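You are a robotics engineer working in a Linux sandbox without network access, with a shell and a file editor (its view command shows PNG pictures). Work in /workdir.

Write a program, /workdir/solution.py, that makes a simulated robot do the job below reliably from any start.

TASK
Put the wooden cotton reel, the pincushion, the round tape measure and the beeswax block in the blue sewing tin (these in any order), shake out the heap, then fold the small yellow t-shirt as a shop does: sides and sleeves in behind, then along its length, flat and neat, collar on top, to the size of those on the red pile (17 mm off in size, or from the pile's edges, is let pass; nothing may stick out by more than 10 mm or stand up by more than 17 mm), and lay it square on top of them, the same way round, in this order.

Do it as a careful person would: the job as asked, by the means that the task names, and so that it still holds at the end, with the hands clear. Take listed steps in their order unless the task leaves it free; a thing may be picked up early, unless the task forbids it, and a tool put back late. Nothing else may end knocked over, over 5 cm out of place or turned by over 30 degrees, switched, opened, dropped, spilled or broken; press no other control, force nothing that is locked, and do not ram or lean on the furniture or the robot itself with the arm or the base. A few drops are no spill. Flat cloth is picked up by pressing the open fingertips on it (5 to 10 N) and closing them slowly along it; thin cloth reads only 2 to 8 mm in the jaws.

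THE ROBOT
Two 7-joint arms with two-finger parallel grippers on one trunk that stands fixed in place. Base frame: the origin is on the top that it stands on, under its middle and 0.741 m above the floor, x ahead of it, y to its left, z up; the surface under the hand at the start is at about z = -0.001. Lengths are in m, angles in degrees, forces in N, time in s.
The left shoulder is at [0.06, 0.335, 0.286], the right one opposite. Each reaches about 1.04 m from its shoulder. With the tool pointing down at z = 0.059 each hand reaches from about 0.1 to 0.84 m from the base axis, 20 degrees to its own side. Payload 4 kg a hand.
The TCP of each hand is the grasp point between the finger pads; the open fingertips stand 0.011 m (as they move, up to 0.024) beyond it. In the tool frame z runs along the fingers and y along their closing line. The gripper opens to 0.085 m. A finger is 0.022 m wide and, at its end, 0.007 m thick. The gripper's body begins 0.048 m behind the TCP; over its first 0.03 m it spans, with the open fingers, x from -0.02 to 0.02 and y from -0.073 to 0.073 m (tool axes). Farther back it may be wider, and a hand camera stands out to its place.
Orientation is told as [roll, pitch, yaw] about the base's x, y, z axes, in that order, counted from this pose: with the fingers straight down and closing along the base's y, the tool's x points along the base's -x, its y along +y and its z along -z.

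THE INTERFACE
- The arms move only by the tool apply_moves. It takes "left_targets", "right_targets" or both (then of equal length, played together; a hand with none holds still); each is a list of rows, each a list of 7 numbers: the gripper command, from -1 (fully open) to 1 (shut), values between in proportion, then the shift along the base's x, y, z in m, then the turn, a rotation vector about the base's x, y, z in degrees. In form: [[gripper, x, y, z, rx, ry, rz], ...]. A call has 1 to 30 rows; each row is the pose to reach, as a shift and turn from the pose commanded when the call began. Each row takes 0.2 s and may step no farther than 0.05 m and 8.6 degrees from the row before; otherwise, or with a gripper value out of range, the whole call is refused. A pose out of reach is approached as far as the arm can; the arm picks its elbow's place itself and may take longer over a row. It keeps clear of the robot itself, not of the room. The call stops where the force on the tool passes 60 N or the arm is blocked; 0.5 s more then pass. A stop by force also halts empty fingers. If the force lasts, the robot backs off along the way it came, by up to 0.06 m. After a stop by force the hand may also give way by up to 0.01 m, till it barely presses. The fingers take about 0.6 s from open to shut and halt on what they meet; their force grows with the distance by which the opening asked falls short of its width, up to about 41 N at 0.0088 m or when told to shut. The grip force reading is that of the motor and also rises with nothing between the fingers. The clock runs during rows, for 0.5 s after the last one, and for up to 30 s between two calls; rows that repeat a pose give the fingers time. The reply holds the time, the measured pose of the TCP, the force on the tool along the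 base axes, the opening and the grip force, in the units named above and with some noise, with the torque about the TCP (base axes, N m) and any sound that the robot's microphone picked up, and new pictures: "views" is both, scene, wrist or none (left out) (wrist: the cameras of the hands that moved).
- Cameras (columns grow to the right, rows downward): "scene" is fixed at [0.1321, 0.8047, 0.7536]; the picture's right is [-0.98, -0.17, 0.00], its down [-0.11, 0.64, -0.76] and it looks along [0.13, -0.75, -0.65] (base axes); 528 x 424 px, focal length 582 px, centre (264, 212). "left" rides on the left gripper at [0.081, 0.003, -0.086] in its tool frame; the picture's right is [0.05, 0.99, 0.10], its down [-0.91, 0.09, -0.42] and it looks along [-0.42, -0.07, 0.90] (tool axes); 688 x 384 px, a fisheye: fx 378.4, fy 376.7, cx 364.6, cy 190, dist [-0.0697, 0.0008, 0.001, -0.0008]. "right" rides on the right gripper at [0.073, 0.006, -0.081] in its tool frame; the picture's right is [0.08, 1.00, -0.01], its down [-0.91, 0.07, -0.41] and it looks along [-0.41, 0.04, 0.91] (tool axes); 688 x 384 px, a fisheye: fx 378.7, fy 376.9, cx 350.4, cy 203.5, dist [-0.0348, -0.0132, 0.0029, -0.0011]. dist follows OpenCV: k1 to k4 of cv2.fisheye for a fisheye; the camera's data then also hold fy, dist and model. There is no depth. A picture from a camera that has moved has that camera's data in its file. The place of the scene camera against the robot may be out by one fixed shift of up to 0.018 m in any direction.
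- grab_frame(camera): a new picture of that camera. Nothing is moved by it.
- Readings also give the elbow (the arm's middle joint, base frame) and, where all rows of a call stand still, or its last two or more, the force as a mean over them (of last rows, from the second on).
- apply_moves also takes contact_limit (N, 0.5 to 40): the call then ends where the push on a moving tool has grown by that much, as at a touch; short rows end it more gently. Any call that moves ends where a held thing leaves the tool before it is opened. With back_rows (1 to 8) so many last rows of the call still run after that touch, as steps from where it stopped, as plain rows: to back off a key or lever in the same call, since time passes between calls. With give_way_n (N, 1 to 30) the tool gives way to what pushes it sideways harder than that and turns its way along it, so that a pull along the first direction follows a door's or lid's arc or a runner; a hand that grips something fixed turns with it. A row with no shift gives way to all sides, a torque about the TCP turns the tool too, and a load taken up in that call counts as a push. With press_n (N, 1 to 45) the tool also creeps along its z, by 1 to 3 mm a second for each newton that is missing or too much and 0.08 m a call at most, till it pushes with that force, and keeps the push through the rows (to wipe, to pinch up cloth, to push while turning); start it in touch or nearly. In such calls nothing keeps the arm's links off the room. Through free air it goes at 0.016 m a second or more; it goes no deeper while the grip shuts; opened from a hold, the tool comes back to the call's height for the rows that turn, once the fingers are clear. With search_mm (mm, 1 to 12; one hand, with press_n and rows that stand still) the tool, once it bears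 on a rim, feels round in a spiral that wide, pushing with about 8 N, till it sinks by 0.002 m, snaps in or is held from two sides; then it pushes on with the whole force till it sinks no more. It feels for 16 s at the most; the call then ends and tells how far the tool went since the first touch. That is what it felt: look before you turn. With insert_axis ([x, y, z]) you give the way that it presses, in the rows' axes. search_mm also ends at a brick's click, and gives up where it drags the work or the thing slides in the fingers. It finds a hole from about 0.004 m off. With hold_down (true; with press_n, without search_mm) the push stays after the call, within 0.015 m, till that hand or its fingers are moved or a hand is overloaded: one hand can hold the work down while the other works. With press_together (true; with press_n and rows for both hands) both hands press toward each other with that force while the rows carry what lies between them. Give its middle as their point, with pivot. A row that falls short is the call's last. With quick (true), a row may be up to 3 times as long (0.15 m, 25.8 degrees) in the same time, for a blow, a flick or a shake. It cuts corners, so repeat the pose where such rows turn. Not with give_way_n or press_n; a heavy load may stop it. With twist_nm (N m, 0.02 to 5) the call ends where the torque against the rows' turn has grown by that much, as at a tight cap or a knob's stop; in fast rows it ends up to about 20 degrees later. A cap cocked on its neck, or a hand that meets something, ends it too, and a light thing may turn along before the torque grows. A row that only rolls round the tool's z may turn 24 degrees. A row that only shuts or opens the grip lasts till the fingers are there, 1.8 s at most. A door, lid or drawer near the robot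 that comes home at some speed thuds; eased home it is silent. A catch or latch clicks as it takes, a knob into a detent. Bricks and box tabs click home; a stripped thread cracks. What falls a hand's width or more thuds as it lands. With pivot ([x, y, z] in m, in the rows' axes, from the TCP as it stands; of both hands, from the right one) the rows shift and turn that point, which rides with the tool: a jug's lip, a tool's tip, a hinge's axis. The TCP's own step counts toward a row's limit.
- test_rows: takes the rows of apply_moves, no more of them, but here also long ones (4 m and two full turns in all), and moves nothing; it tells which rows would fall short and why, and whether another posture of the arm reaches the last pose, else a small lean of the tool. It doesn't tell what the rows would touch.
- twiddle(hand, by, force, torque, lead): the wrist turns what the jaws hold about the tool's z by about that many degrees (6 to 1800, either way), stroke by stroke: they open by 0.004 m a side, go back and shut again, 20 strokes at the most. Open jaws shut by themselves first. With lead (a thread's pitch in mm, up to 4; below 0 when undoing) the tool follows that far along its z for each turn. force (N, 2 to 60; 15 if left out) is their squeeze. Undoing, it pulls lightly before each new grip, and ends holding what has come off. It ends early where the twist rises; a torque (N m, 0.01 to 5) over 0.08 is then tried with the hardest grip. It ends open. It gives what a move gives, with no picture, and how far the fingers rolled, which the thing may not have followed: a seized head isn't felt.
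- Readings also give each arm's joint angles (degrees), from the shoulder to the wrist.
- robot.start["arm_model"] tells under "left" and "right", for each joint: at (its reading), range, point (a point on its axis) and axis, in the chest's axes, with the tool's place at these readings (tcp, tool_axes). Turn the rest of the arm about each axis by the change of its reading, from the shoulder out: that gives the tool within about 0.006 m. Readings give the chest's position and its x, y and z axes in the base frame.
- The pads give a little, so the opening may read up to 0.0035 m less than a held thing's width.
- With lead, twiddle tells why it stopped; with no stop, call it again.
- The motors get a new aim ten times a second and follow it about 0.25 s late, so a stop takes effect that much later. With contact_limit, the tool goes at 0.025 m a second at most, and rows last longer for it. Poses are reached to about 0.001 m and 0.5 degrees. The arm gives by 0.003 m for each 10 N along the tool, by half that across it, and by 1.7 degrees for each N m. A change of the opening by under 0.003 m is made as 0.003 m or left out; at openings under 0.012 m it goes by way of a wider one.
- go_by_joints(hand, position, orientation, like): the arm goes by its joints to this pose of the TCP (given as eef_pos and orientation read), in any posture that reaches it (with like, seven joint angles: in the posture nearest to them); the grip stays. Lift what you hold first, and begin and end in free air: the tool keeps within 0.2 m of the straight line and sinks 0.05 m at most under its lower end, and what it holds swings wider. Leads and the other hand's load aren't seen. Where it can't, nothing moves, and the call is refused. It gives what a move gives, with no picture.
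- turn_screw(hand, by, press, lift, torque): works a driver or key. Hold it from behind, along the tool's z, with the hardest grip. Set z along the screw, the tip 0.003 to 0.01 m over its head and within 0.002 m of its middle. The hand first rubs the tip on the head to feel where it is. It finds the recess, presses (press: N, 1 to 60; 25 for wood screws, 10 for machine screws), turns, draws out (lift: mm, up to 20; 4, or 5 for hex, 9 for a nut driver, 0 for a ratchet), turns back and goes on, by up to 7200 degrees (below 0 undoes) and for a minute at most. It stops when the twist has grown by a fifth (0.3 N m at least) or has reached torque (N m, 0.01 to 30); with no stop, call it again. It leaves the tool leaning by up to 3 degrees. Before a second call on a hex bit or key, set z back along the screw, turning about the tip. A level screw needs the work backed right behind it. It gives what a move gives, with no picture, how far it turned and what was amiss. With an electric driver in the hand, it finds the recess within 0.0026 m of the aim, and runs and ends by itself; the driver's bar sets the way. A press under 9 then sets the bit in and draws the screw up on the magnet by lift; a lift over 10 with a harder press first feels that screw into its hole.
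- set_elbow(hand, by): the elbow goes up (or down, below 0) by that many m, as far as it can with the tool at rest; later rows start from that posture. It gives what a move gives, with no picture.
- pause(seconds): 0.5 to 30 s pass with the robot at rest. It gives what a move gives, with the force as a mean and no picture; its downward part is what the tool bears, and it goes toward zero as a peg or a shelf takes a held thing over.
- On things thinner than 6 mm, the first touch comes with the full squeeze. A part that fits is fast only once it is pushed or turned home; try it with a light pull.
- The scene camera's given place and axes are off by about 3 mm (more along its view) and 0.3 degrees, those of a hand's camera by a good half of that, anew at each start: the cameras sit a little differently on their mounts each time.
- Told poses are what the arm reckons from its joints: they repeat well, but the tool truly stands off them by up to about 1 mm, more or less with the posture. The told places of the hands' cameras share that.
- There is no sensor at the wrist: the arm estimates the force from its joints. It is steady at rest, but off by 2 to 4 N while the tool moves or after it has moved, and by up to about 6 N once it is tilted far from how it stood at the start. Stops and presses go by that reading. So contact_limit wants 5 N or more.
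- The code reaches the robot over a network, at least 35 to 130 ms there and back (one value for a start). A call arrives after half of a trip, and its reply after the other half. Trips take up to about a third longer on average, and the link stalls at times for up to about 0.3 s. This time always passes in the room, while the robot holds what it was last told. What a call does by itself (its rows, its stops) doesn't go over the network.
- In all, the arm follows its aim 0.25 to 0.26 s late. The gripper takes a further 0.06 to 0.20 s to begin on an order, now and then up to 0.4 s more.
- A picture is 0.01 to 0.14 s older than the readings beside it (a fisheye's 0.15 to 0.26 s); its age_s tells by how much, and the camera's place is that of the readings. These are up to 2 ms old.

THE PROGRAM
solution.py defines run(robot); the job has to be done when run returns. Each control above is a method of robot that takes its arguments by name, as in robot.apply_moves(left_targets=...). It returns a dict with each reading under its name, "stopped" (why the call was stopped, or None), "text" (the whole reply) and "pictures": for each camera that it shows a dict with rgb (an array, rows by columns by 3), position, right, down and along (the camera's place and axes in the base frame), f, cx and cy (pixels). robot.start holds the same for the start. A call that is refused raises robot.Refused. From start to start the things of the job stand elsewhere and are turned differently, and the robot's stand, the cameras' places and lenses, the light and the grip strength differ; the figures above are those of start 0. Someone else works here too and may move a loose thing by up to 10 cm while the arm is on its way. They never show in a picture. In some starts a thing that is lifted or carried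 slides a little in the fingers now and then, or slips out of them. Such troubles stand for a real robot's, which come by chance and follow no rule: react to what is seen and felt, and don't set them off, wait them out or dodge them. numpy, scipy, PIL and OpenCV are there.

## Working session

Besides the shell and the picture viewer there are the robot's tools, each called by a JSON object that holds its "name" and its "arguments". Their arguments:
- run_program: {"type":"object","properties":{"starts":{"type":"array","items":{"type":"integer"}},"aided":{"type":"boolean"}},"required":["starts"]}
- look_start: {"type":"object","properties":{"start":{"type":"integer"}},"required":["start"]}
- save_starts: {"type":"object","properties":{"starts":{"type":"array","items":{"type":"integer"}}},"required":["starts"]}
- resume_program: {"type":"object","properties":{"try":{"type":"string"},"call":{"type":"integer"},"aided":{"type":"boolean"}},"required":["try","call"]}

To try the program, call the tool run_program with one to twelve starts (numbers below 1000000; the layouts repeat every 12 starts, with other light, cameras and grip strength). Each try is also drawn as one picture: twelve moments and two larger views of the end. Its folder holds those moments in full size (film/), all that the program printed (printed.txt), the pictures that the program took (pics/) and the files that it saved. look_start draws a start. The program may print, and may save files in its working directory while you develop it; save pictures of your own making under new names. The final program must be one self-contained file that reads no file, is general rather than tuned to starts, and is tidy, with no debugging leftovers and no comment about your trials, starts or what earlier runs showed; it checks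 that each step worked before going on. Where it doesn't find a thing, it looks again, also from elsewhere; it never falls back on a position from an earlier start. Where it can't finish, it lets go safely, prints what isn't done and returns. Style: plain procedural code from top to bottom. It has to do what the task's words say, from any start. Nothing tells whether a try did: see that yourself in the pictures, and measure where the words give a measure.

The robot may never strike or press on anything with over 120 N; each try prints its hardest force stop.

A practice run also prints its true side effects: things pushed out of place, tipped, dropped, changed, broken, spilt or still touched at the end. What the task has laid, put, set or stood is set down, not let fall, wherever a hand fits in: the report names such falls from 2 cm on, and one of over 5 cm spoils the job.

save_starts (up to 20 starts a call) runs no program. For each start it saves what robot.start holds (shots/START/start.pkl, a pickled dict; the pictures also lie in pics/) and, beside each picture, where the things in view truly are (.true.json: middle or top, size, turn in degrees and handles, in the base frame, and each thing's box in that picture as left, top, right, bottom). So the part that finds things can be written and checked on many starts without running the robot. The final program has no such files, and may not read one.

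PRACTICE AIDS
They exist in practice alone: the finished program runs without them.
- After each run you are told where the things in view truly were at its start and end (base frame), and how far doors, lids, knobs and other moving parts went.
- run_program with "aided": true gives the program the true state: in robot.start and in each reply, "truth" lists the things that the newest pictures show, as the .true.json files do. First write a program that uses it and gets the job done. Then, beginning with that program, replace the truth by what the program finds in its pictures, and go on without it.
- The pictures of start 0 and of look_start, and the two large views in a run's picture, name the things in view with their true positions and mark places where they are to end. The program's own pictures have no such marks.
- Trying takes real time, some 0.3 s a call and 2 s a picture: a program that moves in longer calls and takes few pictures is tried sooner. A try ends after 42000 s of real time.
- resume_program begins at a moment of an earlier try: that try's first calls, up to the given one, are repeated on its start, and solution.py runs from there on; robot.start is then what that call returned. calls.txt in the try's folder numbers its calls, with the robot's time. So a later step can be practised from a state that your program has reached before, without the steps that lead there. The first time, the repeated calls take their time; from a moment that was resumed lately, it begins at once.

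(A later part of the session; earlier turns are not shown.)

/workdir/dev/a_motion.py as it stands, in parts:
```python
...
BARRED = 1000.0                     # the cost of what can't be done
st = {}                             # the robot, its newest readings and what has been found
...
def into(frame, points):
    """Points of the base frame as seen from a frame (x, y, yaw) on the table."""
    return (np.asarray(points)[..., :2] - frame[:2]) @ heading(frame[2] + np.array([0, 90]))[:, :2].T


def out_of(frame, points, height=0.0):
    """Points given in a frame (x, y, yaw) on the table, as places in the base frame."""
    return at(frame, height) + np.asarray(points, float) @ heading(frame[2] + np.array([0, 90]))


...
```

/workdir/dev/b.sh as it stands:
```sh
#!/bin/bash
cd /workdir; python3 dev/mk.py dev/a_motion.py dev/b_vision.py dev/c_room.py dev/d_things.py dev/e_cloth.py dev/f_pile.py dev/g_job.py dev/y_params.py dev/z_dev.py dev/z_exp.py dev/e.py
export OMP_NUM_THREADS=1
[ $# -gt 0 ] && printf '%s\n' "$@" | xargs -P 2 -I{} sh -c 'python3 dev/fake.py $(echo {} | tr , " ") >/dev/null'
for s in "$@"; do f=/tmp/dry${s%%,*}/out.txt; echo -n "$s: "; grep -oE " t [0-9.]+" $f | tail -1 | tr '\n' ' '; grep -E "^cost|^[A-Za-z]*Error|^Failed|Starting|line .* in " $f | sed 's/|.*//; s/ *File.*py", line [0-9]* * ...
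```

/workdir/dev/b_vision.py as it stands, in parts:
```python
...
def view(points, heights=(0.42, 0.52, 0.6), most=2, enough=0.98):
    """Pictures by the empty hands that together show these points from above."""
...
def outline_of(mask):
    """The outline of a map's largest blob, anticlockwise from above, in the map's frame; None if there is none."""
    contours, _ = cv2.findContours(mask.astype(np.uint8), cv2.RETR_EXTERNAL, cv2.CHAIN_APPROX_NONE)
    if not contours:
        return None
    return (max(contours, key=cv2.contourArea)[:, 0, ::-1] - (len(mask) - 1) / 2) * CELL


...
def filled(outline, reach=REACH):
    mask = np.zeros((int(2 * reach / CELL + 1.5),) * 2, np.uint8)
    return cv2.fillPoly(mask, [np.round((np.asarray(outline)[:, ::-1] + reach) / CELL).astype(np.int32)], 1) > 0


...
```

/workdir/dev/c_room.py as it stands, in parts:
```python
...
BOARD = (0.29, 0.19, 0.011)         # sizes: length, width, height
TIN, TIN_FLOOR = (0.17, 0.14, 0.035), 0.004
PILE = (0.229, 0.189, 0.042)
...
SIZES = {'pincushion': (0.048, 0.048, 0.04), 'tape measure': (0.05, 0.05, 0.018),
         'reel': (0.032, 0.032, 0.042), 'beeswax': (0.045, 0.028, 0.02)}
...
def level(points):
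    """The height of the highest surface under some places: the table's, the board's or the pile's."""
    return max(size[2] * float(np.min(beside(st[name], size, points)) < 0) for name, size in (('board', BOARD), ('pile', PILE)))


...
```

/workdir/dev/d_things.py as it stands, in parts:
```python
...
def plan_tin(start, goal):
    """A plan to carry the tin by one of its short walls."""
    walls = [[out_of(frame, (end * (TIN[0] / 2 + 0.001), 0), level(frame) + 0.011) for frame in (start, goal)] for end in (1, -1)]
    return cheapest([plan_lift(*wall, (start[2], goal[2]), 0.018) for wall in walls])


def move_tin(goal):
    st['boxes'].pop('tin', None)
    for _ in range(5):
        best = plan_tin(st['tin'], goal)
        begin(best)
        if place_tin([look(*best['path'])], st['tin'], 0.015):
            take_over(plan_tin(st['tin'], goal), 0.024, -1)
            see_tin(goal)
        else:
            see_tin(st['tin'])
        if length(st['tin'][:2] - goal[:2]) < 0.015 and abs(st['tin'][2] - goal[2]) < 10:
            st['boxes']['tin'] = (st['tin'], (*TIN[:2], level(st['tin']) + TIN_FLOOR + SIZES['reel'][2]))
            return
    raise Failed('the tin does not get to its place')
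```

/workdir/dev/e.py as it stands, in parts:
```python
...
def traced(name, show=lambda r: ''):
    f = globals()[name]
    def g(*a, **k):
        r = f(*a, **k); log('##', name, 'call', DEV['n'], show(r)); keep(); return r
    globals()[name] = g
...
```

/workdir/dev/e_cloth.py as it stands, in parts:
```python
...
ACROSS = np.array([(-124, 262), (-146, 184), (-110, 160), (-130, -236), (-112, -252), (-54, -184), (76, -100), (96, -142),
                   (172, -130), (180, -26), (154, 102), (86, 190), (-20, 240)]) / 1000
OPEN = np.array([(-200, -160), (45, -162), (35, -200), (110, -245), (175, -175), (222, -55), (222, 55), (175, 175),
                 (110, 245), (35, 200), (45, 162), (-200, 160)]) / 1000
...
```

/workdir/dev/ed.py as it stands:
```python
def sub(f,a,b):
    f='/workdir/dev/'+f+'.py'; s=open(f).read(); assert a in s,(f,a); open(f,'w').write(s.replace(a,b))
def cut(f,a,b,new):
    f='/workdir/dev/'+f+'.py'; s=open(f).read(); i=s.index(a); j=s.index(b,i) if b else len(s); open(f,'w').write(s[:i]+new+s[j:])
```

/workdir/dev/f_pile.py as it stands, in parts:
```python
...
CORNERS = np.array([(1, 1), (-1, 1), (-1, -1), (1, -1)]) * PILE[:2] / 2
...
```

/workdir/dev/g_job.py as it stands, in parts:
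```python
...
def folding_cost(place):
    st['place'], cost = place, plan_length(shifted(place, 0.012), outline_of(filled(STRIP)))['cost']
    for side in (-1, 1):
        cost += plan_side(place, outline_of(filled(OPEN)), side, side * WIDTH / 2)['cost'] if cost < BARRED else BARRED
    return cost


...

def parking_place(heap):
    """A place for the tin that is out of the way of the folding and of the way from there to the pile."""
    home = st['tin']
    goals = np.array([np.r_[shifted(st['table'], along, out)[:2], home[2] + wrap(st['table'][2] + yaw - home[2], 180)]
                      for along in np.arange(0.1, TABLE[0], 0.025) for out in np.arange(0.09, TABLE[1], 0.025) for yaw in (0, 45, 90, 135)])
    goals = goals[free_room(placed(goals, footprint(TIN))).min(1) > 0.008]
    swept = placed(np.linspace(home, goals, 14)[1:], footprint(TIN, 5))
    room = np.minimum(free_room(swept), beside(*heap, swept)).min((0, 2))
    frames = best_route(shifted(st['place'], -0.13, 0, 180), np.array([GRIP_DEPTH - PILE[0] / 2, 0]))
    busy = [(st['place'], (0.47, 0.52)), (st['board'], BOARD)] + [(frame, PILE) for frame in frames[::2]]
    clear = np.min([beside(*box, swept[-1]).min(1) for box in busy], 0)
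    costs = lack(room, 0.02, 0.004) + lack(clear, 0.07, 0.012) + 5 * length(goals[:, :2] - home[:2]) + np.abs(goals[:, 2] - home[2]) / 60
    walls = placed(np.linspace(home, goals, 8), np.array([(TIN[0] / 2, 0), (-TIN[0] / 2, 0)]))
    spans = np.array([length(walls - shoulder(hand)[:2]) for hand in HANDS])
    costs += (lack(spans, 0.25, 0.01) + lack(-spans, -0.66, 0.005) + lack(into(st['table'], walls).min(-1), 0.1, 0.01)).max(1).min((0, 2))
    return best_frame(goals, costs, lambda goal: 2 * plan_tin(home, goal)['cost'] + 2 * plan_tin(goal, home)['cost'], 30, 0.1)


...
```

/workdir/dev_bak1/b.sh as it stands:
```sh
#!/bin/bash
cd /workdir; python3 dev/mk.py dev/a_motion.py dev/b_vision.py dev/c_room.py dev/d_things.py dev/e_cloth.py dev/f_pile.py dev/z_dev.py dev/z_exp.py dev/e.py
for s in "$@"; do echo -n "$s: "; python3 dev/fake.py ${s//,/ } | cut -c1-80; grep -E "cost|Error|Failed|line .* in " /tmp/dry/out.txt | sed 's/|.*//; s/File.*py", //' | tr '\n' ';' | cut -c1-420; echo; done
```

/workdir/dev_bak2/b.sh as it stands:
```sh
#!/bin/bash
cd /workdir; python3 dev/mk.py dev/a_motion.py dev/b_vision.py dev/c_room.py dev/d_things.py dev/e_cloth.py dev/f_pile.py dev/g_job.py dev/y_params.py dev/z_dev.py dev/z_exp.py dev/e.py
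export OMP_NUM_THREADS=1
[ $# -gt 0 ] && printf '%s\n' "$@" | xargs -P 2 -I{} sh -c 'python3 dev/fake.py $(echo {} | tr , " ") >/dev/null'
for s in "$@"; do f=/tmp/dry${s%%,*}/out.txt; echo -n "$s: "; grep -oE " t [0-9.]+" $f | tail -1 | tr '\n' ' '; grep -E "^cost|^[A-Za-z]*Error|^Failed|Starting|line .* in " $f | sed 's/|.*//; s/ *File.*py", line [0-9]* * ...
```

```bash
cd /workdir && cat dev/z_dev.py dev/z_exp.py dev/e.py dev/fake.py dev/off.py dev/mk.py dev/sum.sh dev/l.sh dev/pk.py dev/res.py; cat /tmp/a.py
```

```text
# ======== development harness
import builtins, pickle, time, traceback
np.set_printoptions(precision=3, suppress=True, linewidth=200)
DEV = dict(n=0, shots=[], log=[], t0=time.time(), cpu=time.process_time())
def log(*a):
    with open('out.txt', 'a') as f: builtins.print(*a, file=f)
def keep():
    DEV.setdefault('states', {})[DEV['n']] = pickle.dumps({k: v for k, v in st.items() if k not in ('robot', 'now', 'arm')})
def command(name, **arguments):
    t = time.time(); t0 = st['now']['t']; cpu = time.process_time() - DEV['cpu']
    r = st['now'] = getattr(st['robot'], name)(**arguments)
    DEV['n'] += 1; DEV['cpu'] = time.process_time()
    hands = [h for h in HANDS if h + '_targets' in arguments or arguments.get('hand') == h]
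    s = f"[{DEV['n']}] {name[:5]} {time.time()-t:.0f}s t {r['t']} +{r['t']-t0:.1f}" + (f' cpu {cpu:.1f}' if cpu > 0.5 else '')
    for h in hands: s += f" | {h[0]} {pose(h)[0]} lean {np.degrees(np.arccos(min(1,-pose(h)[1][2,2]))):.0f} gap {r[h+'_finger_gap']} F {r[h+'_ft_force']} q {[round(x) for x in r[h+'_joint angles']]}"
    log(s)
    for l in r['text'].split('\n'):
        if l and not l.startswith(('t:', 'left_', 'right_', 'chest', 'left joints allow', 'right joints allow', 'truth', 'hardest', 'stops so')): log('    !!', l[:200])
    return r
def snap(*cams, tag=''):
    for c in cams:
        r = st['robot'].grab_frame(camera=c)
        DEV['n'] += 1
        DEV['shots'].append(dict(r['pictures'][c], cam=c, tag=tag, call=DEV['n'], truth=r.get('truth'), gap=dict(st['gap']), reading={k: v for k, v in st['now'].items() if k not in ('pictures', 'text', 'truth')}))
        tr = [x for x in r.get('truth') or [] if 'yellow' in x['name']]
        if tr: DEV['shirt'] = tr[0]
        log(f"[{DEV['n']}] snap#{len(DEV['shots'])-1} {c} {tag}", *[f"top {x['top_z']} open {x['lies_open']} own {x['own_corners']} neck {x['neck']}" for x in tr[:1] if c == cams[-1]])
    return DEV['shots'][-1]
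def look(hand):
    p = snap(hand); p['hidden'] = robot_in(p, hand); return p
_view = view
def view(points, *args, **options):
    ps = _view(points, *args, **options)
    for p in ps: p.update(group=DEV['n'], mid=points.mean(0), level=max(0.008, points[0, 2] - st['table_z']))
    return ps
def dev_finish():
    pickle.dump(DEV['shots'], open('shots.pkl', 'wb'))
    pickle.dump({k: v for k, v in st.items() if k not in ('robot', 'now')}, open('st.pkl', 'wb'))
    log('real total', round(time.time() - DEV['t0']))
def run(robot):
    st.update(robot=robot, now=robot.start, boxes={})
    st['gap'] = {h: (0.0 if jaw(h) < 0.02 else jaw(h)) for h in HANDS}
    read_arms(robot.start if 'arm_model' in robot.start else ARM0)
    read_cameras(robot.start if robot.start['t'] == 0 else {'pictures': {h: snap(h) for h in HANDS}})
    try: main()
    except Exception: log(traceback.format_exc())
    finally: dev_finish()
def why(best):
    for hand, q in best['q'].items():
        b = arm_balls(hand, q); o = arm_balls(OTHER[hand], best['q'][OTHER[hand]]) if OTHER[hand] in best['q'] else arm_balls(OTHER[hand], joints(OTHER[hand]))[:5]
        miss = length(kinematics(hand, q)[0] - [p for p, _ in best['path'][hand]])
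        for k, (s, g, og, jr) in enumerate(zip(strain(hand, q, miss < 0.002, o), room_gap(b), ball_gap(b, o), joint_room(hand, q))):
            if s > 8: log(f'why {hand[0]}{k}/{len(q)} s {s:.0f} room {g:.3f} other {og:.3f} joint {jr:.0f} miss {miss[k]:.3f}', q[k].round().astype(int), best['path'][hand][k][0])
def layout(i, zt):
    global A
    st.update(table=np.array(LAY[i][0]), table_z=zt); A = st['table'][2] - 90
    st['boxes'] = {k.replace('folded red t-shirt', 'pile'): (np.array(f), s) for k, (f, s) in LAY[i][1].items() if k not in ('mending board', 'blue sewing tin')}
    st['board'] = np.array(LAY[i][1]['mending board'][0]); st['tin'] = np.array(LAY[i][1]['blue sewing tin'][0]) + [0, 0, 90]
def T(u, v, h=0): return out_of(st['table'], (u, v), h)
def go(hand, p, axes, slack=0):
    begin(plan({hand: [(p, axes, slack)]}, True))
def own(i):
    s = DEV['shirt']; return np.array((s['own_corners'] + [s['neck']])[i])
def true_things(frame=None):
    st.setdefault('things', {})
    for p in view(patch(st['board'], (-0.15, -0.1), (0.15, 0.1), 0.02) if frame is None else patch(frame, (-0.1, -0.1), (0.1, 0.1), 0.02), heights=(0.33, 0.42), most=1):
        for t in p['truth']:
            for name in SIZES:
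                if name in t['name']: st['things'][name] = np.r_[t['centre'][:2], t['yaw']]
            if t['name'] == 'blue sewing tin': st['tin'] = np.r_[t['centre'][:2], t['yaw'] + 90]
            if t['name'] == 'mending board': st['board'] = np.r_[t['centre'][:2], t['yaw']]
def observe(target, balls):
    eyes = np.array([T(u, v, h) for u in np.arange(0.3, 0.8, 0.05) for v in np.arange(0.2, 0.8, 0.05) for h in (0.15, 0.22, 0.3)])
    d = target - eyes
    axes = np.array([tool(bearing(x), np.degrees(np.arccos(-unit(x)[2])) + 12, bearing(x)) for x in d])
    q, there = postures('right', eyes, axes, 0)
    cost = strain('right', q, there, balls) + 20 * np.abs(length(d) - 0.3) + BARRED * (ball_gap(arm_balls('right', q)[:, 6:], balls) < 0.04)
    cost += np.abs(q - joints('right')).max(1) / 40
    for i in np.argsort(cost)[:12]:
        if go_to_posture('right', q[i]): log('cost observer', cost[i], into(st['table'], eyes[i])); break
def measure(pile, hand='left', top=0.06):
    ps = view(patch(pile, (-0.16, -0.15), (0.16, 0.15), top), heights=(0.42, 0.5), most=1); hand = ps[0]['cam']
    tip, axes = pose(hand)
    for k in (1, 0):
        ways = [plan({hand: [(*pose(hand), 0), (tip + d * unit(axes[:, k] * [1, 1, 0]), axes, 0)]}) for d in (0.08, -0.08)]
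        move({hand: cheapest(ways)['path'][hand][1:]}, rest=1); ps.append(look(hand))
    for p in ps: p.update(group=-DEV['n'], mid=at(pile), level=top)
    return ps
print = log
def traced(name, show=lambda r: ''):
    f = globals()[name]
    def g(*a, **k):
        r = f(*a, **k); log('##', name, 'call', DEV['n'], show(r)); keep(); return r
    globals()[name] = g
_begin = begin
def begin(best):
    if best['cost'] > 40: log('cost', round(best['cost']), traceback.extract_stack()[-4].name); why(best)
    try: _begin(best)
    except Failed: log('goal', {h: (q[0], best['path'][h][0][0]) for h, q in best['q'].items()}, [joints(h) for h in HANDS]); raise
_overlap = overlap
def overlap(a, b): r = _overlap(a, b); log('## overlap', round(r, 2)); return r
def finish_measure():
    with contextlib.suppress(Exception): measure(st['pile'])
def main():
    st['table_z'] = -0.004
    variants()
    try: job()
    finally: finish_measure()
def variants():
    n = which()[0]; P.update({16: dict(mirror=1), 28: dict(mirror=0), 19: dict(way=25), 11: dict(way=25)}.get(n, {})); log('## variant', P, which())
if 'DRY' in globals():
    SEEN = pickle.load(open('/workdir/dev/seen.pkl', 'rb'))
    def survey():
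        n, zt = which(); st.update(SEEN[n % 12]); feel_table(); st['table_z'] = zt
    def see_things(): see_tin(st['board']); st['things'] = {}
    def fill_tin(): see_things()
    def see_tin(near): st['tin'] = near if near is not st['board'] else st['tin']; view(patch(near, (-0.14, -0.11), (0.14, 0.11), 0.02), (0.36, 0.42), enough=0.9)
    def place_tin(*a): return True
    def see_pile(): view(patch(st['pile'], (-0.14, -0.12), (0.14, 0.12), PILE[2]), (0.4, 0.48))
    FAKE = [0, np.array([[-50, 50], [-50, -50], [60, 0]]) / 1000, ACROSS, OPEN, np.clip(OPEN, [-1, -0.092], 1), np.clip(OPEN, [-1, -0.092], [1, 0.092]), CORNERS, CORNERS + [0, 0.012], 1, 1]
    def print_shows(o): return len(FAKE) < 4
    def see_cloth(frame, points, height=0.004, heights=(0.42, 0.52, 0.6), rounds=3):
        if len(FAKE) == 10: FAKE[0] = into(frame, out_of(np.r_[st['heap'], st['table'][2] - 65], [(0.125, 0), (0, 0.08), (-0.09, 0.04), (-0.09, -0.04), (0, -0.08)]))
        if len(FAKE) < 3: FAKE[0] = into(frame, out_of(st['pile'], CORNERS)); FAKE.append(1)
        view(points, heights, enough=0.95); return outline_of(filled(FAKE.pop(0)))
traced('survey', lambda r: (st['table'], st['table_z'])); traced('fill_tin'); traced('see_pile', lambda r: st['pile']); traced('choose_place', lambda r: (into(st['table'], st['place']), st['place'][2] - st['table'][2] + 90, into(st['place'], st['across'])))
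traced('move_tin', lambda r: st['tin']); traced('spread'); traced('see_packet', lambda r: (r[0], r[1].min(0), r[1].max(0), round(miss(r[0]), 3), edges_off(*r))); traced('best_route', lambda r: st.update(route=r))
traced('see_cloth'); traced('see_things', lambda r: np.array(list(st['things'].values())).ravel())
"""kinematic dry run: fake.py start [run folder with shots.pkl for the truth]"""
import sys,pickle,os,json,numpy as np
from scipy.spatial.transform import Rotation
G={'DRY':True}
exec(compile(open('/workdir/solution.py').read(),'/workdir/solution.py','exec'),G)
class Robot:
    class Refused(Exception): pass
    def __init__(s,n,reading=None,truth=None):
        s.start=pickle.load(open(f'/workdir/shots/{n}/start.pkl','rb'))
        if reading: s.start.update(reading)
        s.r=dict(s.start); s.truth=truth or json.load(open(f'/workdir/shots/{n}/pics/000_scene.true.json'))['things']
    def out(s,h,q,dt=0):
        p,R,_,_=G['kinematics'](h,q); p=p-G['TIP']*R[:,2]; s.r=dict(s.r); s.r.update({h+'_eef_pos':p.round(4).tolist(),h+'_orientation':Rotation.from_matrix(R@G['tool'](180).T).as_euler('xyz',degrees=True).tolist(),h+'_joint angles':list(q),'text':'','t':round(s.r['t']+dt,1)}); return s.r
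    def go_by_joints(s,hand,position,orientation,like): return s.out(hand,np.array(like),4)
    def apply_moves(s,**kw):
        for h in G['HANDS']:
            if h+'_targets' in kw:
                q=np.array(s.r[h+'_joint angles']); p,R,_,_=G['kinematics'](h,q); p=p-G['TIP']*R[:,2]; n=len(kw[h+'_targets']); assert n<=30
                last=np.zeros(7); k=3 if kw.get('quick') else 1
                for row in kw[h+'_targets']:
                    assert np.linalg.norm(np.array(row[1:4])-last[1:4])<=0.05*k; last=np.array(row)
                    A=Rotation.from_rotvec(row[4:],degrees=True).as_matrix()@R; q=G['settle'](h,q,p+row[1:4]+G['TIP']*A[:,2],A)[0]
                s.out(h,q); s.r[h+'_finger_gap']=round(max(0.003,(1-row[0])/2*0.085),4)
        s.r['t']=round(s.r['t']+0.2*n+0.7,1)
        return s.r
    def pause(s,seconds): return s.r
    def grab_frame(s,camera): return dict(pictures=s.start['pictures'],truth=s.truth)
if __name__=='__main__':
    reading=truth=None
    if len(sys.argv)>2:
        sh=pickle.load(open(f'/workdir/runs/{sys.argv[2]}/shots.pkl','rb'))[int(sys.argv[3])]; reading,truth=sh['reading'],sh['truth']
    D='/tmp/dry'+sys.argv[1]; os.makedirs(D,exist_ok=True); os.chdir(D); open('out.txt','w').close()
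    G['DRY']=True
    G['run'](Robot(int(sys.argv[1]),reading,truth)); print(open('out.txt').read().splitlines()[-2][:150])
"""offline access to the solution's functions"""
import sys,pickle,glob,os,json
from PIL import Image
for _f in ('a_motion','b_vision','c_room','d_things','e_cloth','f_pile','g_job','y_params'):
    if os.path.exists(f'/workdir/dev/{_f}.py'): exec(compile(open(f'/workdir/dev/{_f}.py').read(),f'/workdir/dev/{_f}.py','exec'))
np.set_printoptions(precision=3,suppress=True,linewidth=200)
_s=pickle.load(open('/workdir/shots/0/start.pkl','rb')); read_arms(_s)
def folder(r): return sorted(glob.glob('/workdir/runs/'+r.replace('.','_start')) or glob.glob(f'/workdir/runs/{r}*'))[-1]
def load(r):
    d=folder(r); s=pickle.load(open(d+'/st.pkl','rb')); s.pop('arm',None); st.update(s)
    sh=pickle.load(open(d+'/shots.pkl','rb'))
    for p in sh:
        if p['cam']!='scene' and 'hidden' not in p:
            use(p); p['hidden']=robot_in(p,p['cam'])
    return sh
def use(p):
    st['now']=p['reading']; st['gap']=p.get('gap') or {h:jaw(h) for h in HANDS}
def tiles(ims,cols=None,names=None):
    ims=[np.ascontiguousarray(i if i.ndim==3 else np.dstack([i]*3)).astype(np.uint8) for i in ims]
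    for i,n in zip(ims,names or []): cv2.putText(i,str(n),(3,14),0,0.45,(255,255,255),1)
    cols=cols or min(len(ims),max(1,1600//ims[0].shape[1]))
    while len(ims)%cols: ims.append(0*ims[0])
    Image.fromarray(np.vstack([np.hstack(ims[k:k+cols]) for k in range(0,len(ims),cols)])).save('/workdir/pics/a.png')
def rgb_map(ps,frame,reach,h):
    return np.dstack([from_above(ps,lambda p:p['rgb'][...,i],frame,reach,h)[0] for i in range(3)]).astype(np.uint8)
def cloth_at(sh,call,frame,h=0.004,back=6):
    ps=[p for p in sh if call-back<=p['call']<=call]; use(ps[-1]); st['cloth'],known=cloth_map(ps,frame,h); return outline_of(st['cloth'])
_src=open('/workdir/dev/z_dev.py').read(); exec(_src[_src.index('def why'):]); log=print
import re
def groups_of(r):
    sh=load(r); groups=[]; cur=[]
    for l in open(folder(r)+'/out.txt'):
        if ' apply ' in l or l.startswith('## see_pile'): cur=[]
        m=re.search(r'snap#(\d+)',l)
        if m: cur.append(sh[int(m[1])])
        if l.startswith('## see_cloth') and cur: groups.append(cur); cur=[]
    return groups
def shirt(ps): return [x for p in ps for x in p['truth'] or [] if 'yellow' in x['name']][0]
import sys,pickle,glob,json,numpy as np,os
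keys={}
if os.path.exists('dev/keys.pkl'): keys=pickle.load(open('dev/keys.pkl','rb'))
for f in glob.glob('shots/*/start.pkl'):
    n=int(f.split('/')[1])
    if n in [v[0] for v in keys.values()]: continue
    s=pickle.load(open(f,'rb'))
    zt=[t['foot_top_z'][0] for c in ('scene','left','right') for t in json.load(open(f'shots/{n}/pics/000_{c}.true.json'))['things'] if t['name']=='mending board'][0]
    keys[tuple(s['left_eef_pos'][:2])]=(n,zt)
pickle.dump(keys,open('dev/keys.pkl','wb'))
L=pickle.load(open('dev/layouts.pkl','rb'))
lay={i:([float(x) for x in B]+[float(a+90)],{k:(t['centre'][:2]+[t['yaw']],t['size'][:2]+[t['foot_top_z'][1]-T['mending board']['foot_top_z'][0]]) for k,t in T.items() if k in('mending board','blue sewing tin','dark willow basket','wicker basket','folded red t-shirt')}) for i,(a,B,u,v,T) in L.items()}
src=''.join(open(f).read() for f in sys.argv[1:])
src+=f"\nKEYS={keys!r}\nLAY={lay!r}\ndef which():\n    p=np.array(st['robot'].start['left_eef_pos'][:2]); return KEYS[min(KEYS,key=lambda k:np.abs(p-k).sum())]\n"
s=pickle.load(open('shots/0/start.pkl','rb'))
src+=f"ARM0={ {k:s[k] for k in ('arm_model','chest position')}!r}\n"
open('solution.py','w').write(src); compile(src,'s','exec')
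#!/bin/bash
for d in $(ls -d runs/$1_start* | sort -V); do f=$d/out.txt; echo -n "${d##*start}: "; grep -E "^## variant" $f | sed 's/.*} //' | tr '\n' ' ';  grep -E "^## survey" $f | sed 's/.*float64(//; s/\(.......\).*/\1/' | tr '\n' ' '; grep -E "^cost|^[A-Za-z.]*Error|Failed:|Starting|line .* in |^## overlap|^real" $f | sed 's/|.*//; s/ *File.*py", line [0-9]* *, in//; s/## overlap/ov/; s/Starting again with the shirt/AGAIN/' | grep -vE "^ (run|main|job|g)$" | tr '\n' ';' | cut -c1-${2:-330}; done
#!/bin/bash
# l.sh run.start from to
awk -v a=$2 -v b=$3 '/^\[/{n=substr($1,2)+0} n>=a&&n<=b' runs/${1%%.*}_start${1##*.}/out.txt | grep -vE "snap|go_by|^why" | sed -E 's/ q \[[^]]*\]//g; s/ apply [0-9]+s t [0-9.]+//; s/ +/ /g; s/lean //g' | cut -c1-170
"""pk.py RUN.START...: packet against the true top slab after each move"""
exec(open('/workdir/dev/off.py').read())
for r in sys.argv[1:]:
    gs=groups_of(r); s=''
    for ps in gs:
        if ps[0].get('level',0)<0.04: continue
        red=sorted([t for p in ps for t in p['truth'] or [] if 'red t' in t['name']],key=lambda t:t['centre'][2])
        f=st['pile'].copy()
        if red: t=red[-1]; f=np.r_[t['centre'][:2],f[2]+wrap(t['yaw']+90-f[2],180)]
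        use(ps[-1]); st['cloth'],_=cloth_map(ps,f,ps[0]['level']); o=outline_of(st['cloth']); p,oo=packet_of(f,o)
        s+=f"\n  c{ps[-1]['call']} off {(into(f,p)*1000).round().astype(int)} {p[2]-f[2]:.1f} size {(np.ptp(oo,axis=0)*1000).round().astype(int)} edges {((np.r_[o.max(0),-o.min(0)]-np.tile(PILE[:2],2)/2)*1000).round().astype(int)}"
        if red: s+=f" slab {(into(st['pile'],f)*1000).round().astype(int)} {f[2]-st['pile'][2]:.0f} low {(into(f,red[0]['centre'])*1000).round().astype(int)} {wrap(red[0]['yaw']-t['yaw'],180):.0f}"
        with contextlib.suppress(IndexError): s+=f" top {(shirt(ps)['top_z']-st['table_z']-0.042)*1000:.0f}"
    print(r,s)
"""res.py RUN...: observer pictures, top view with the pile's edges, and stereo height map"""
exec(open('/workdir/dev/off.py').read())
ims=[];names=[]
def stereo(ms,pile,lo=0.036):
    global CELL
    CELL=0.00125; hs=lo+np.arange(0,0.074,0.002); cost=[]; rgbs=[]
    for h in hs:
        m=[rgb_map([p],pile,0.16,h).astype(np.float32) for p in ms]; rgbs.append((m[0]+m[1])/2)
        g=[np.log(x+20) for x in m]; g=[cv2.GaussianBlur(x,(0,0),0.7)-cv2.GaussianBlur(x,(0,0),4) for x in g]
        B=lambda x:cv2.GaussianBlur(x.sum(2),(0,0),4)
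        cost.append(sum(B(a*b)/np.sqrt(B(a**2)*B(b**2)+1e-12) for a,b in itertools.combinations(g,2)))
    k=ndimage.gaussian_filter(np.array(cost),(0.5,1.6,1.6)).argmax(0); H=hs[k]-lo-0.006
    im=rgb_map(ms,pile,0.16,lo+0.02)
    y=yellowness({'rgb':im})>0.22; o=outline_of(y); y=filled(o,0.16)
    hm=np.ascontiguousarray(cv2.applyColorMap(np.clip(H/0.05*255,0,255).astype(np.uint8),cv2.COLORMAP_JET)[...,::-1]*y[...,None])
    for a in (im,hm): cv2.rectangle(a,(128-76,128-92),(128+76,128+92),(255,255,255),1)
    CELL=0.002
    return im[::-1,::-1],hm[::-1,::-1],o,np.percentile(H[cv2.erode(y.astype(np.uint8),disc(8))>0],[50,90,99.7])
if __name__=='__main__':
  for r in sys.argv[1:]:
    sh=load(r); pile=st['pile'].copy()
    ms=[p for p in sh if (p.get('group') or 0)<0]
    for k in range(0,len(ms),3):
        im,hm,o,H=stereo(ms[k:k+3],pile)
        print(r,'extent',o.min(0),o.max(0),'H med/90/max',H,[round(t['top_z']-st['table_z']-0.042,3) for t in ms[k]['truth'] or [] if 'yellow' in t['name']])
        ims+=[im,hm]; names+=[r,'']
  tiles(ims,6,names)
__name__='x'; exec(open('/tmp/ps.py').read())
for i in map(int,sys.argv[1:]):
    setup(i); choose_place(); p=st['place']; b=plan_shoulders(outline_of(filled(ACROSS)))
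    print(i,into(st['table'],p),p[2]-st['table'][2]+90,into(p,st['across']),'sh',round(b['cost']),end=' ')
    for d in ((0,0,0),(0.015,0.02,3),(0.015,-0.02,-3),(-0.015,0.02,-3),(-0.015,-0.02,3)):
        f=shifted(p,*d); print([round(plan_side(f,outline_of(filled(OPEN)),s,s*WIDTH/2)['cost']) for s in (-1,1)]+[round(plan_length(f,outline_of(filled(STRIP)))['cost'])],end='')
    print()
```

```bash
cd /workdir && grep -E "^##|^cost|^why|Start" /tmp/dry7/out.txt | cut -c1-200 | head -50; echo; grep -E "^##|^cost|^why|Start" /tmp/dry11/out.txt | cut -c1-200 | head -40; cat /tmp/ps.py
```

```text
## variant {'wide': {'left': 0.12, 'right': 0.1}, 'high': 0.15, 'more': (0.003, 0.005), 'ys': (-0.068, 0.068), 'deep': 0.04, 'tries': 2, 'stretch': 0.007, 'over': 0.011, 'mirror': 2, 'way': 0, 'short'
## survey call 6 (array([  0.934,  -0.249, 129.   ]), -0.006)
## see_things call 8 []
## fill_tin call 8 
## see_pile call 15 [-0.117  0.147 48.164]
## choose_place call 15 (array([0.595, 0.295]), np.float64(10.0), array([0.067, 0.03 ]))
## see_cloth call 18 
## best_route call 18 None
## move_tin call 33 [  0.208   0.385 129.   ]
## see_cloth call 43 
## see_cloth call 53 
## overlap 1.0
## see_cloth call 66 
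## overlap 1.0
## spread call 66 
## see_cloth call 76 
cost 1030 fold
why r2/11 s 1012 room -0.005 other 0.004 joint 66 miss 0.002 [ 65  55 -18  79  27  43 -45] [ 0.238  0.254 -0.004]
Starting again with the shirt: the arms do not reach
## see_cloth call 77 
## overlap 0.36
## overlap 0.36
## overlap 0.52
## see_cloth call 86 
## see_cloth call 96 
## overlap 0.4
Starting again with the shirt: the shirt is still tangled
## see_cloth call 98 
## see_cloth call 102 
## overlap 0.0
## overlap 0.0
## overlap 0.0

## variant {'wide': {'left': 0.12, 'right': 0.1}, 'high': 0.15, 'more': (0.003, 0.005), 'ys': (-0.068, 0.068), 'deep': 0.04, 'tries': 2, 'stretch': 0.007, 'over': 0.011, 'mirror': 2, 'way': 25, 'short
## survey call 6 (array([  0.89 ,  -0.317, 123.5  ]), -0.006)
## see_things call 8 []
## fill_tin call 8 
## see_pile call 12 [-0.082  0.174 43.249]
## choose_place call 12 (array([0.58 , 0.295]), np.float64(-10.0), array([0.04, 0.04]))
## see_cloth call 17 
## see_cloth call 21 
## best_route call 21 None
## move_tin call 33 [  0.194   0.481 -11.5  ]
## see_cloth call 42 
## see_cloth call 54 
## overlap 0.53
Starting again with the shirt: the shirt is still tangled
## see_cloth call 56 
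## overlap 0.56
## overlap 0.49
## overlap 0.76
## see_cloth call 65 
## see_cloth call 77 
## overlap 0.4
Starting again with the shirt: the shirt is still tangled
## see_cloth call 80 
## overlap 0.32
## overlap 0.32
## overlap 0.29
exec(open('/workdir/dev/off.py').read())
import time, multiprocessing as mp
S=pickle.load(open('dev/seen.pkl','rb'))
def setup(i):
    st.update(S[i]); st['now']=pickle.load(open(f'shots/{i}/start.pkl','rb')); st['gap']={h:0.03 for h in HANDS}
def costs(a):
    i,f=a; setup(i); st['place']=f; ac,op=outline_of(filled(ACROSS)),outline_of(filled(OPEN)); strip=outline_of(filled(np.clip(OPEN,[-1,-.095],[1,.095])))
    return [plan_shoulders(ac)['cost'],plan_side(f,op,-1,-.094)['cost'],plan_side(f,op,1,.094)['cost'],plan_length(f,strip)['cost']]
if __name__=='__main__':
  for i in map(int,sys.argv[1:]):
    setup(i); t=time.time()
    F=np.array([shifted(st['table'],u,v,y-90) for u in np.arange(0.3,1.2,0.03) for v in np.arange(0.24,0.5,0.025) for y in range(-60,61,15)])
    rim=np.vstack([outline_of(filled(x))[::20] for x in (OPEN,ACROSS)])
    room=free_room(placed(F,rim)).min(1); F=F[room>0.008]; room=room[room>0.008]
    d=np.array([length(F[:,:2]-shoulder(h)[:2]) for h in HANDS]); k=np.argsort(d.max(0)+0.002*np.abs(wrap(F[:,2]))*(i!=4))[:40]
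    with mp.Pool(2) as p: C=np.array(p.map(costs,[(i,f) for f in F[k]]))
    print('L',i,len(F),'cands',round(time.time()-t),'s')
    for j in np.argsort(np.minimum(C,1000).sum(1))[:9]: print('  ',into(st['table'],F[k[j]]),round(F[k[j],2]-st['table'][2]+90),'base',F[k[j]].round(2),'room',room[k[j]].round(3),C[j].round())
```

```bash
cd /workdir && cat dev/ed.py && python3 - <<'E'
exec(open('dev/ed.py').read())
cut('e','    FAKE = [0,',"traced('survey'",'''    FAKE = dict(take_tail=[np.array([[-50, 50], [-50, -50], [60, 0]]) / 1000], lay_across=[ACROSS], spread=[OPEN], fold=[np.clip(OPEN, [-1, -0.092], 1), np.clip(OPEN, [-1, -0.092], [1, 0.092])], see_packet=[CORNERS, CORNERS + [0, 0.012]])
    def print_shows(o): return len(FAKE['see_packet']) < 2
    def see_cloth(frame, points, height=0.004, heights=(0.42, 0.52, 0.6), rounds=3):
        who = traceback.extract_stack()[-3].name
        o = into(frame, out_of(np.r_[st['heap'], st['table'][2] - 65], [(0.125, 0), (0, 0.08), (-0.09, 0.04), (-0.09, -0.04), (0, -0.08)]))
        if FAKE.get(who): o = FAKE[who].pop(0)
        elif who == 'see_packet': o = into(frame, out_of(st['pile'], CORNERS))
        view(points, heights, enough=0.95); return outline_of(filled(o))
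''')
E
grep -n "FAKE" dev/e.py | head
```

```text
def sub(f,a,b):
    f='/workdir/dev/'+f+'.py'; s=open(f).read(); assert a in s,(f,a); open(f,'w').write(s.replace(a,b))
def cut(f,a,b,new):
    f='/workdir/dev/'+f+'.py'; s=open(f).read(); i=s.index(a); j=s.index(b,i) if b else len(s); open(f,'w').write(s[:i]+new+s[j:])
32:    FAKE = dict(take_tail=[np.array([[-50, 50], [-50, -50], [60, 0]]) / 1000], lay_across=[ACROSS], spread=[OPEN], fold=[np.clip(OPEN, [-1, -0.092], 1), np.clip(OPEN, [-1, -0.092], [1, 0.092])], see_packet=[CORNERS, CORNERS + [0, 0.012]])
33:    def print_shows(o): return len(FAKE['see_packet']) < 2
37:        if FAKE.get(who): o = FAKE[who].pop(0)
```

```bash
cd /workdir && python3 - <<'E'
exec(open('dev/ed.py').read())
sub('g_job',"""def parking_place(heap):""","""def parking_cost(goal):
    \"\"\"What it costs to take the tin to a place and back, and what it adds to the cost of the folding there.\"\"\"
    cost = 2 * plan_tin(st['tin'], goal)['cost'] + 2 * plan_tin(goal, st['tin'])['cost']
    if cost < BARRED:
        st['boxes']['tin'] = (goal, (*TIN[:2], TIN_FULL))
        cost += folding_cost(st['place'])
        del st['boxes']['tin']
    return cost


def parking_place(heap):""")
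sub('g_job',"lambda goal: 2 * plan_tin(home, goal)['cost'] + 2 * plan_tin(goal, home)['cost'], 30, 0.1)","parking_cost, 30 + folding_cost(st['place']), 0.1)")
sub('g_job',"    \"\"\"What it costs to take the tin to a place and back, and what it adds to the cost of the folding there.\"\"\"","    \"\"\"What it costs to take the tin to a place and back, and to fold while it stands there.\"\"\"")
sub('c_room',"TIN, TIN_FLOOR = (0.17, 0.14, 0.035), 0.004","TIN, TIN_FLOOR, TIN_FULL = (0.17, 0.14, 0.035), 0.004, 0.046")
sub('d_things',"level(st['tin']) + TIN_FLOOR + SIZES['reel'][2]","level(st['tin']) + TIN_FULL")
E
time dev/b.sh 7 11 19 31; grep -E "move_tin|choose" /tmp/dry{7,11,19,31}/out.txt
```

```text
7:  t 356.1 
11:  t 372.3 
19:  t 344.5 
31:  t 360.1 
/tmp/dry7/out.txt:## choose_place call 15 (array([0.595, 0.295]), np.float64(10.0), array([0.067, 0.03 ]))
/tmp/dry7/out.txt:## move_tin call 31 [ 0.244  0.382 -6.   ]
/tmp/dry7/out.txt:## move_tin call 133 [ 0.393  0.041 52.119]
/tmp/dry11/out.txt:## choose_place call 12 (array([0.58 , 0.295]), np.float64(-10.0), array([0.04, 0.04]))
/tmp/dry11/out.txt:## move_tin call 33 [  0.194   0.481 -11.5  ]
/tmp/dry11/out.txt:## move_tin call 138 [ 0.385 -0.039 43.673]
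/tmp/dry19/out.txt:## choose_place call 12 (array([0.595, 0.295]), np.float64(10.0), array([0.067, 0.03 ]))
/tmp/dry19/out.txt:## move_tin call 26 [ 0.244  0.382 -6.   ]
/tmp/dry19/out.txt:## move_tin call 126 [ 0.393  0.041 52.119]
/tmp/dry31/out.txt:## choose_place call 13 (array([0.595, 0.295]), np.float64(10.0), array([0.067, 0.03 ]))
/tmp/dry31/out.txt:## move_tin call 29 [ 0.244  0.382 -6.   ]
/tmp/dry31/out.txt:## move_tin call 135 [ 0.393  0.041 52.119]
real	1m35.495s
user	2m48.656s
sys	0m7.215s
```

```bash
cd /workdir && time dev/b.sh 0 2 4 5 6 9 16 28
```

```text
0:  t 294.9 
2:  t 340.9 
4:  t 321.7 
5:  t 311.3 
6:  t 276.3 
9:  t 324.5 
16:  t 300.8 
28:  t 332.1 
real	2m42.433s
user	5m10.023s
sys	0m6.176s
```

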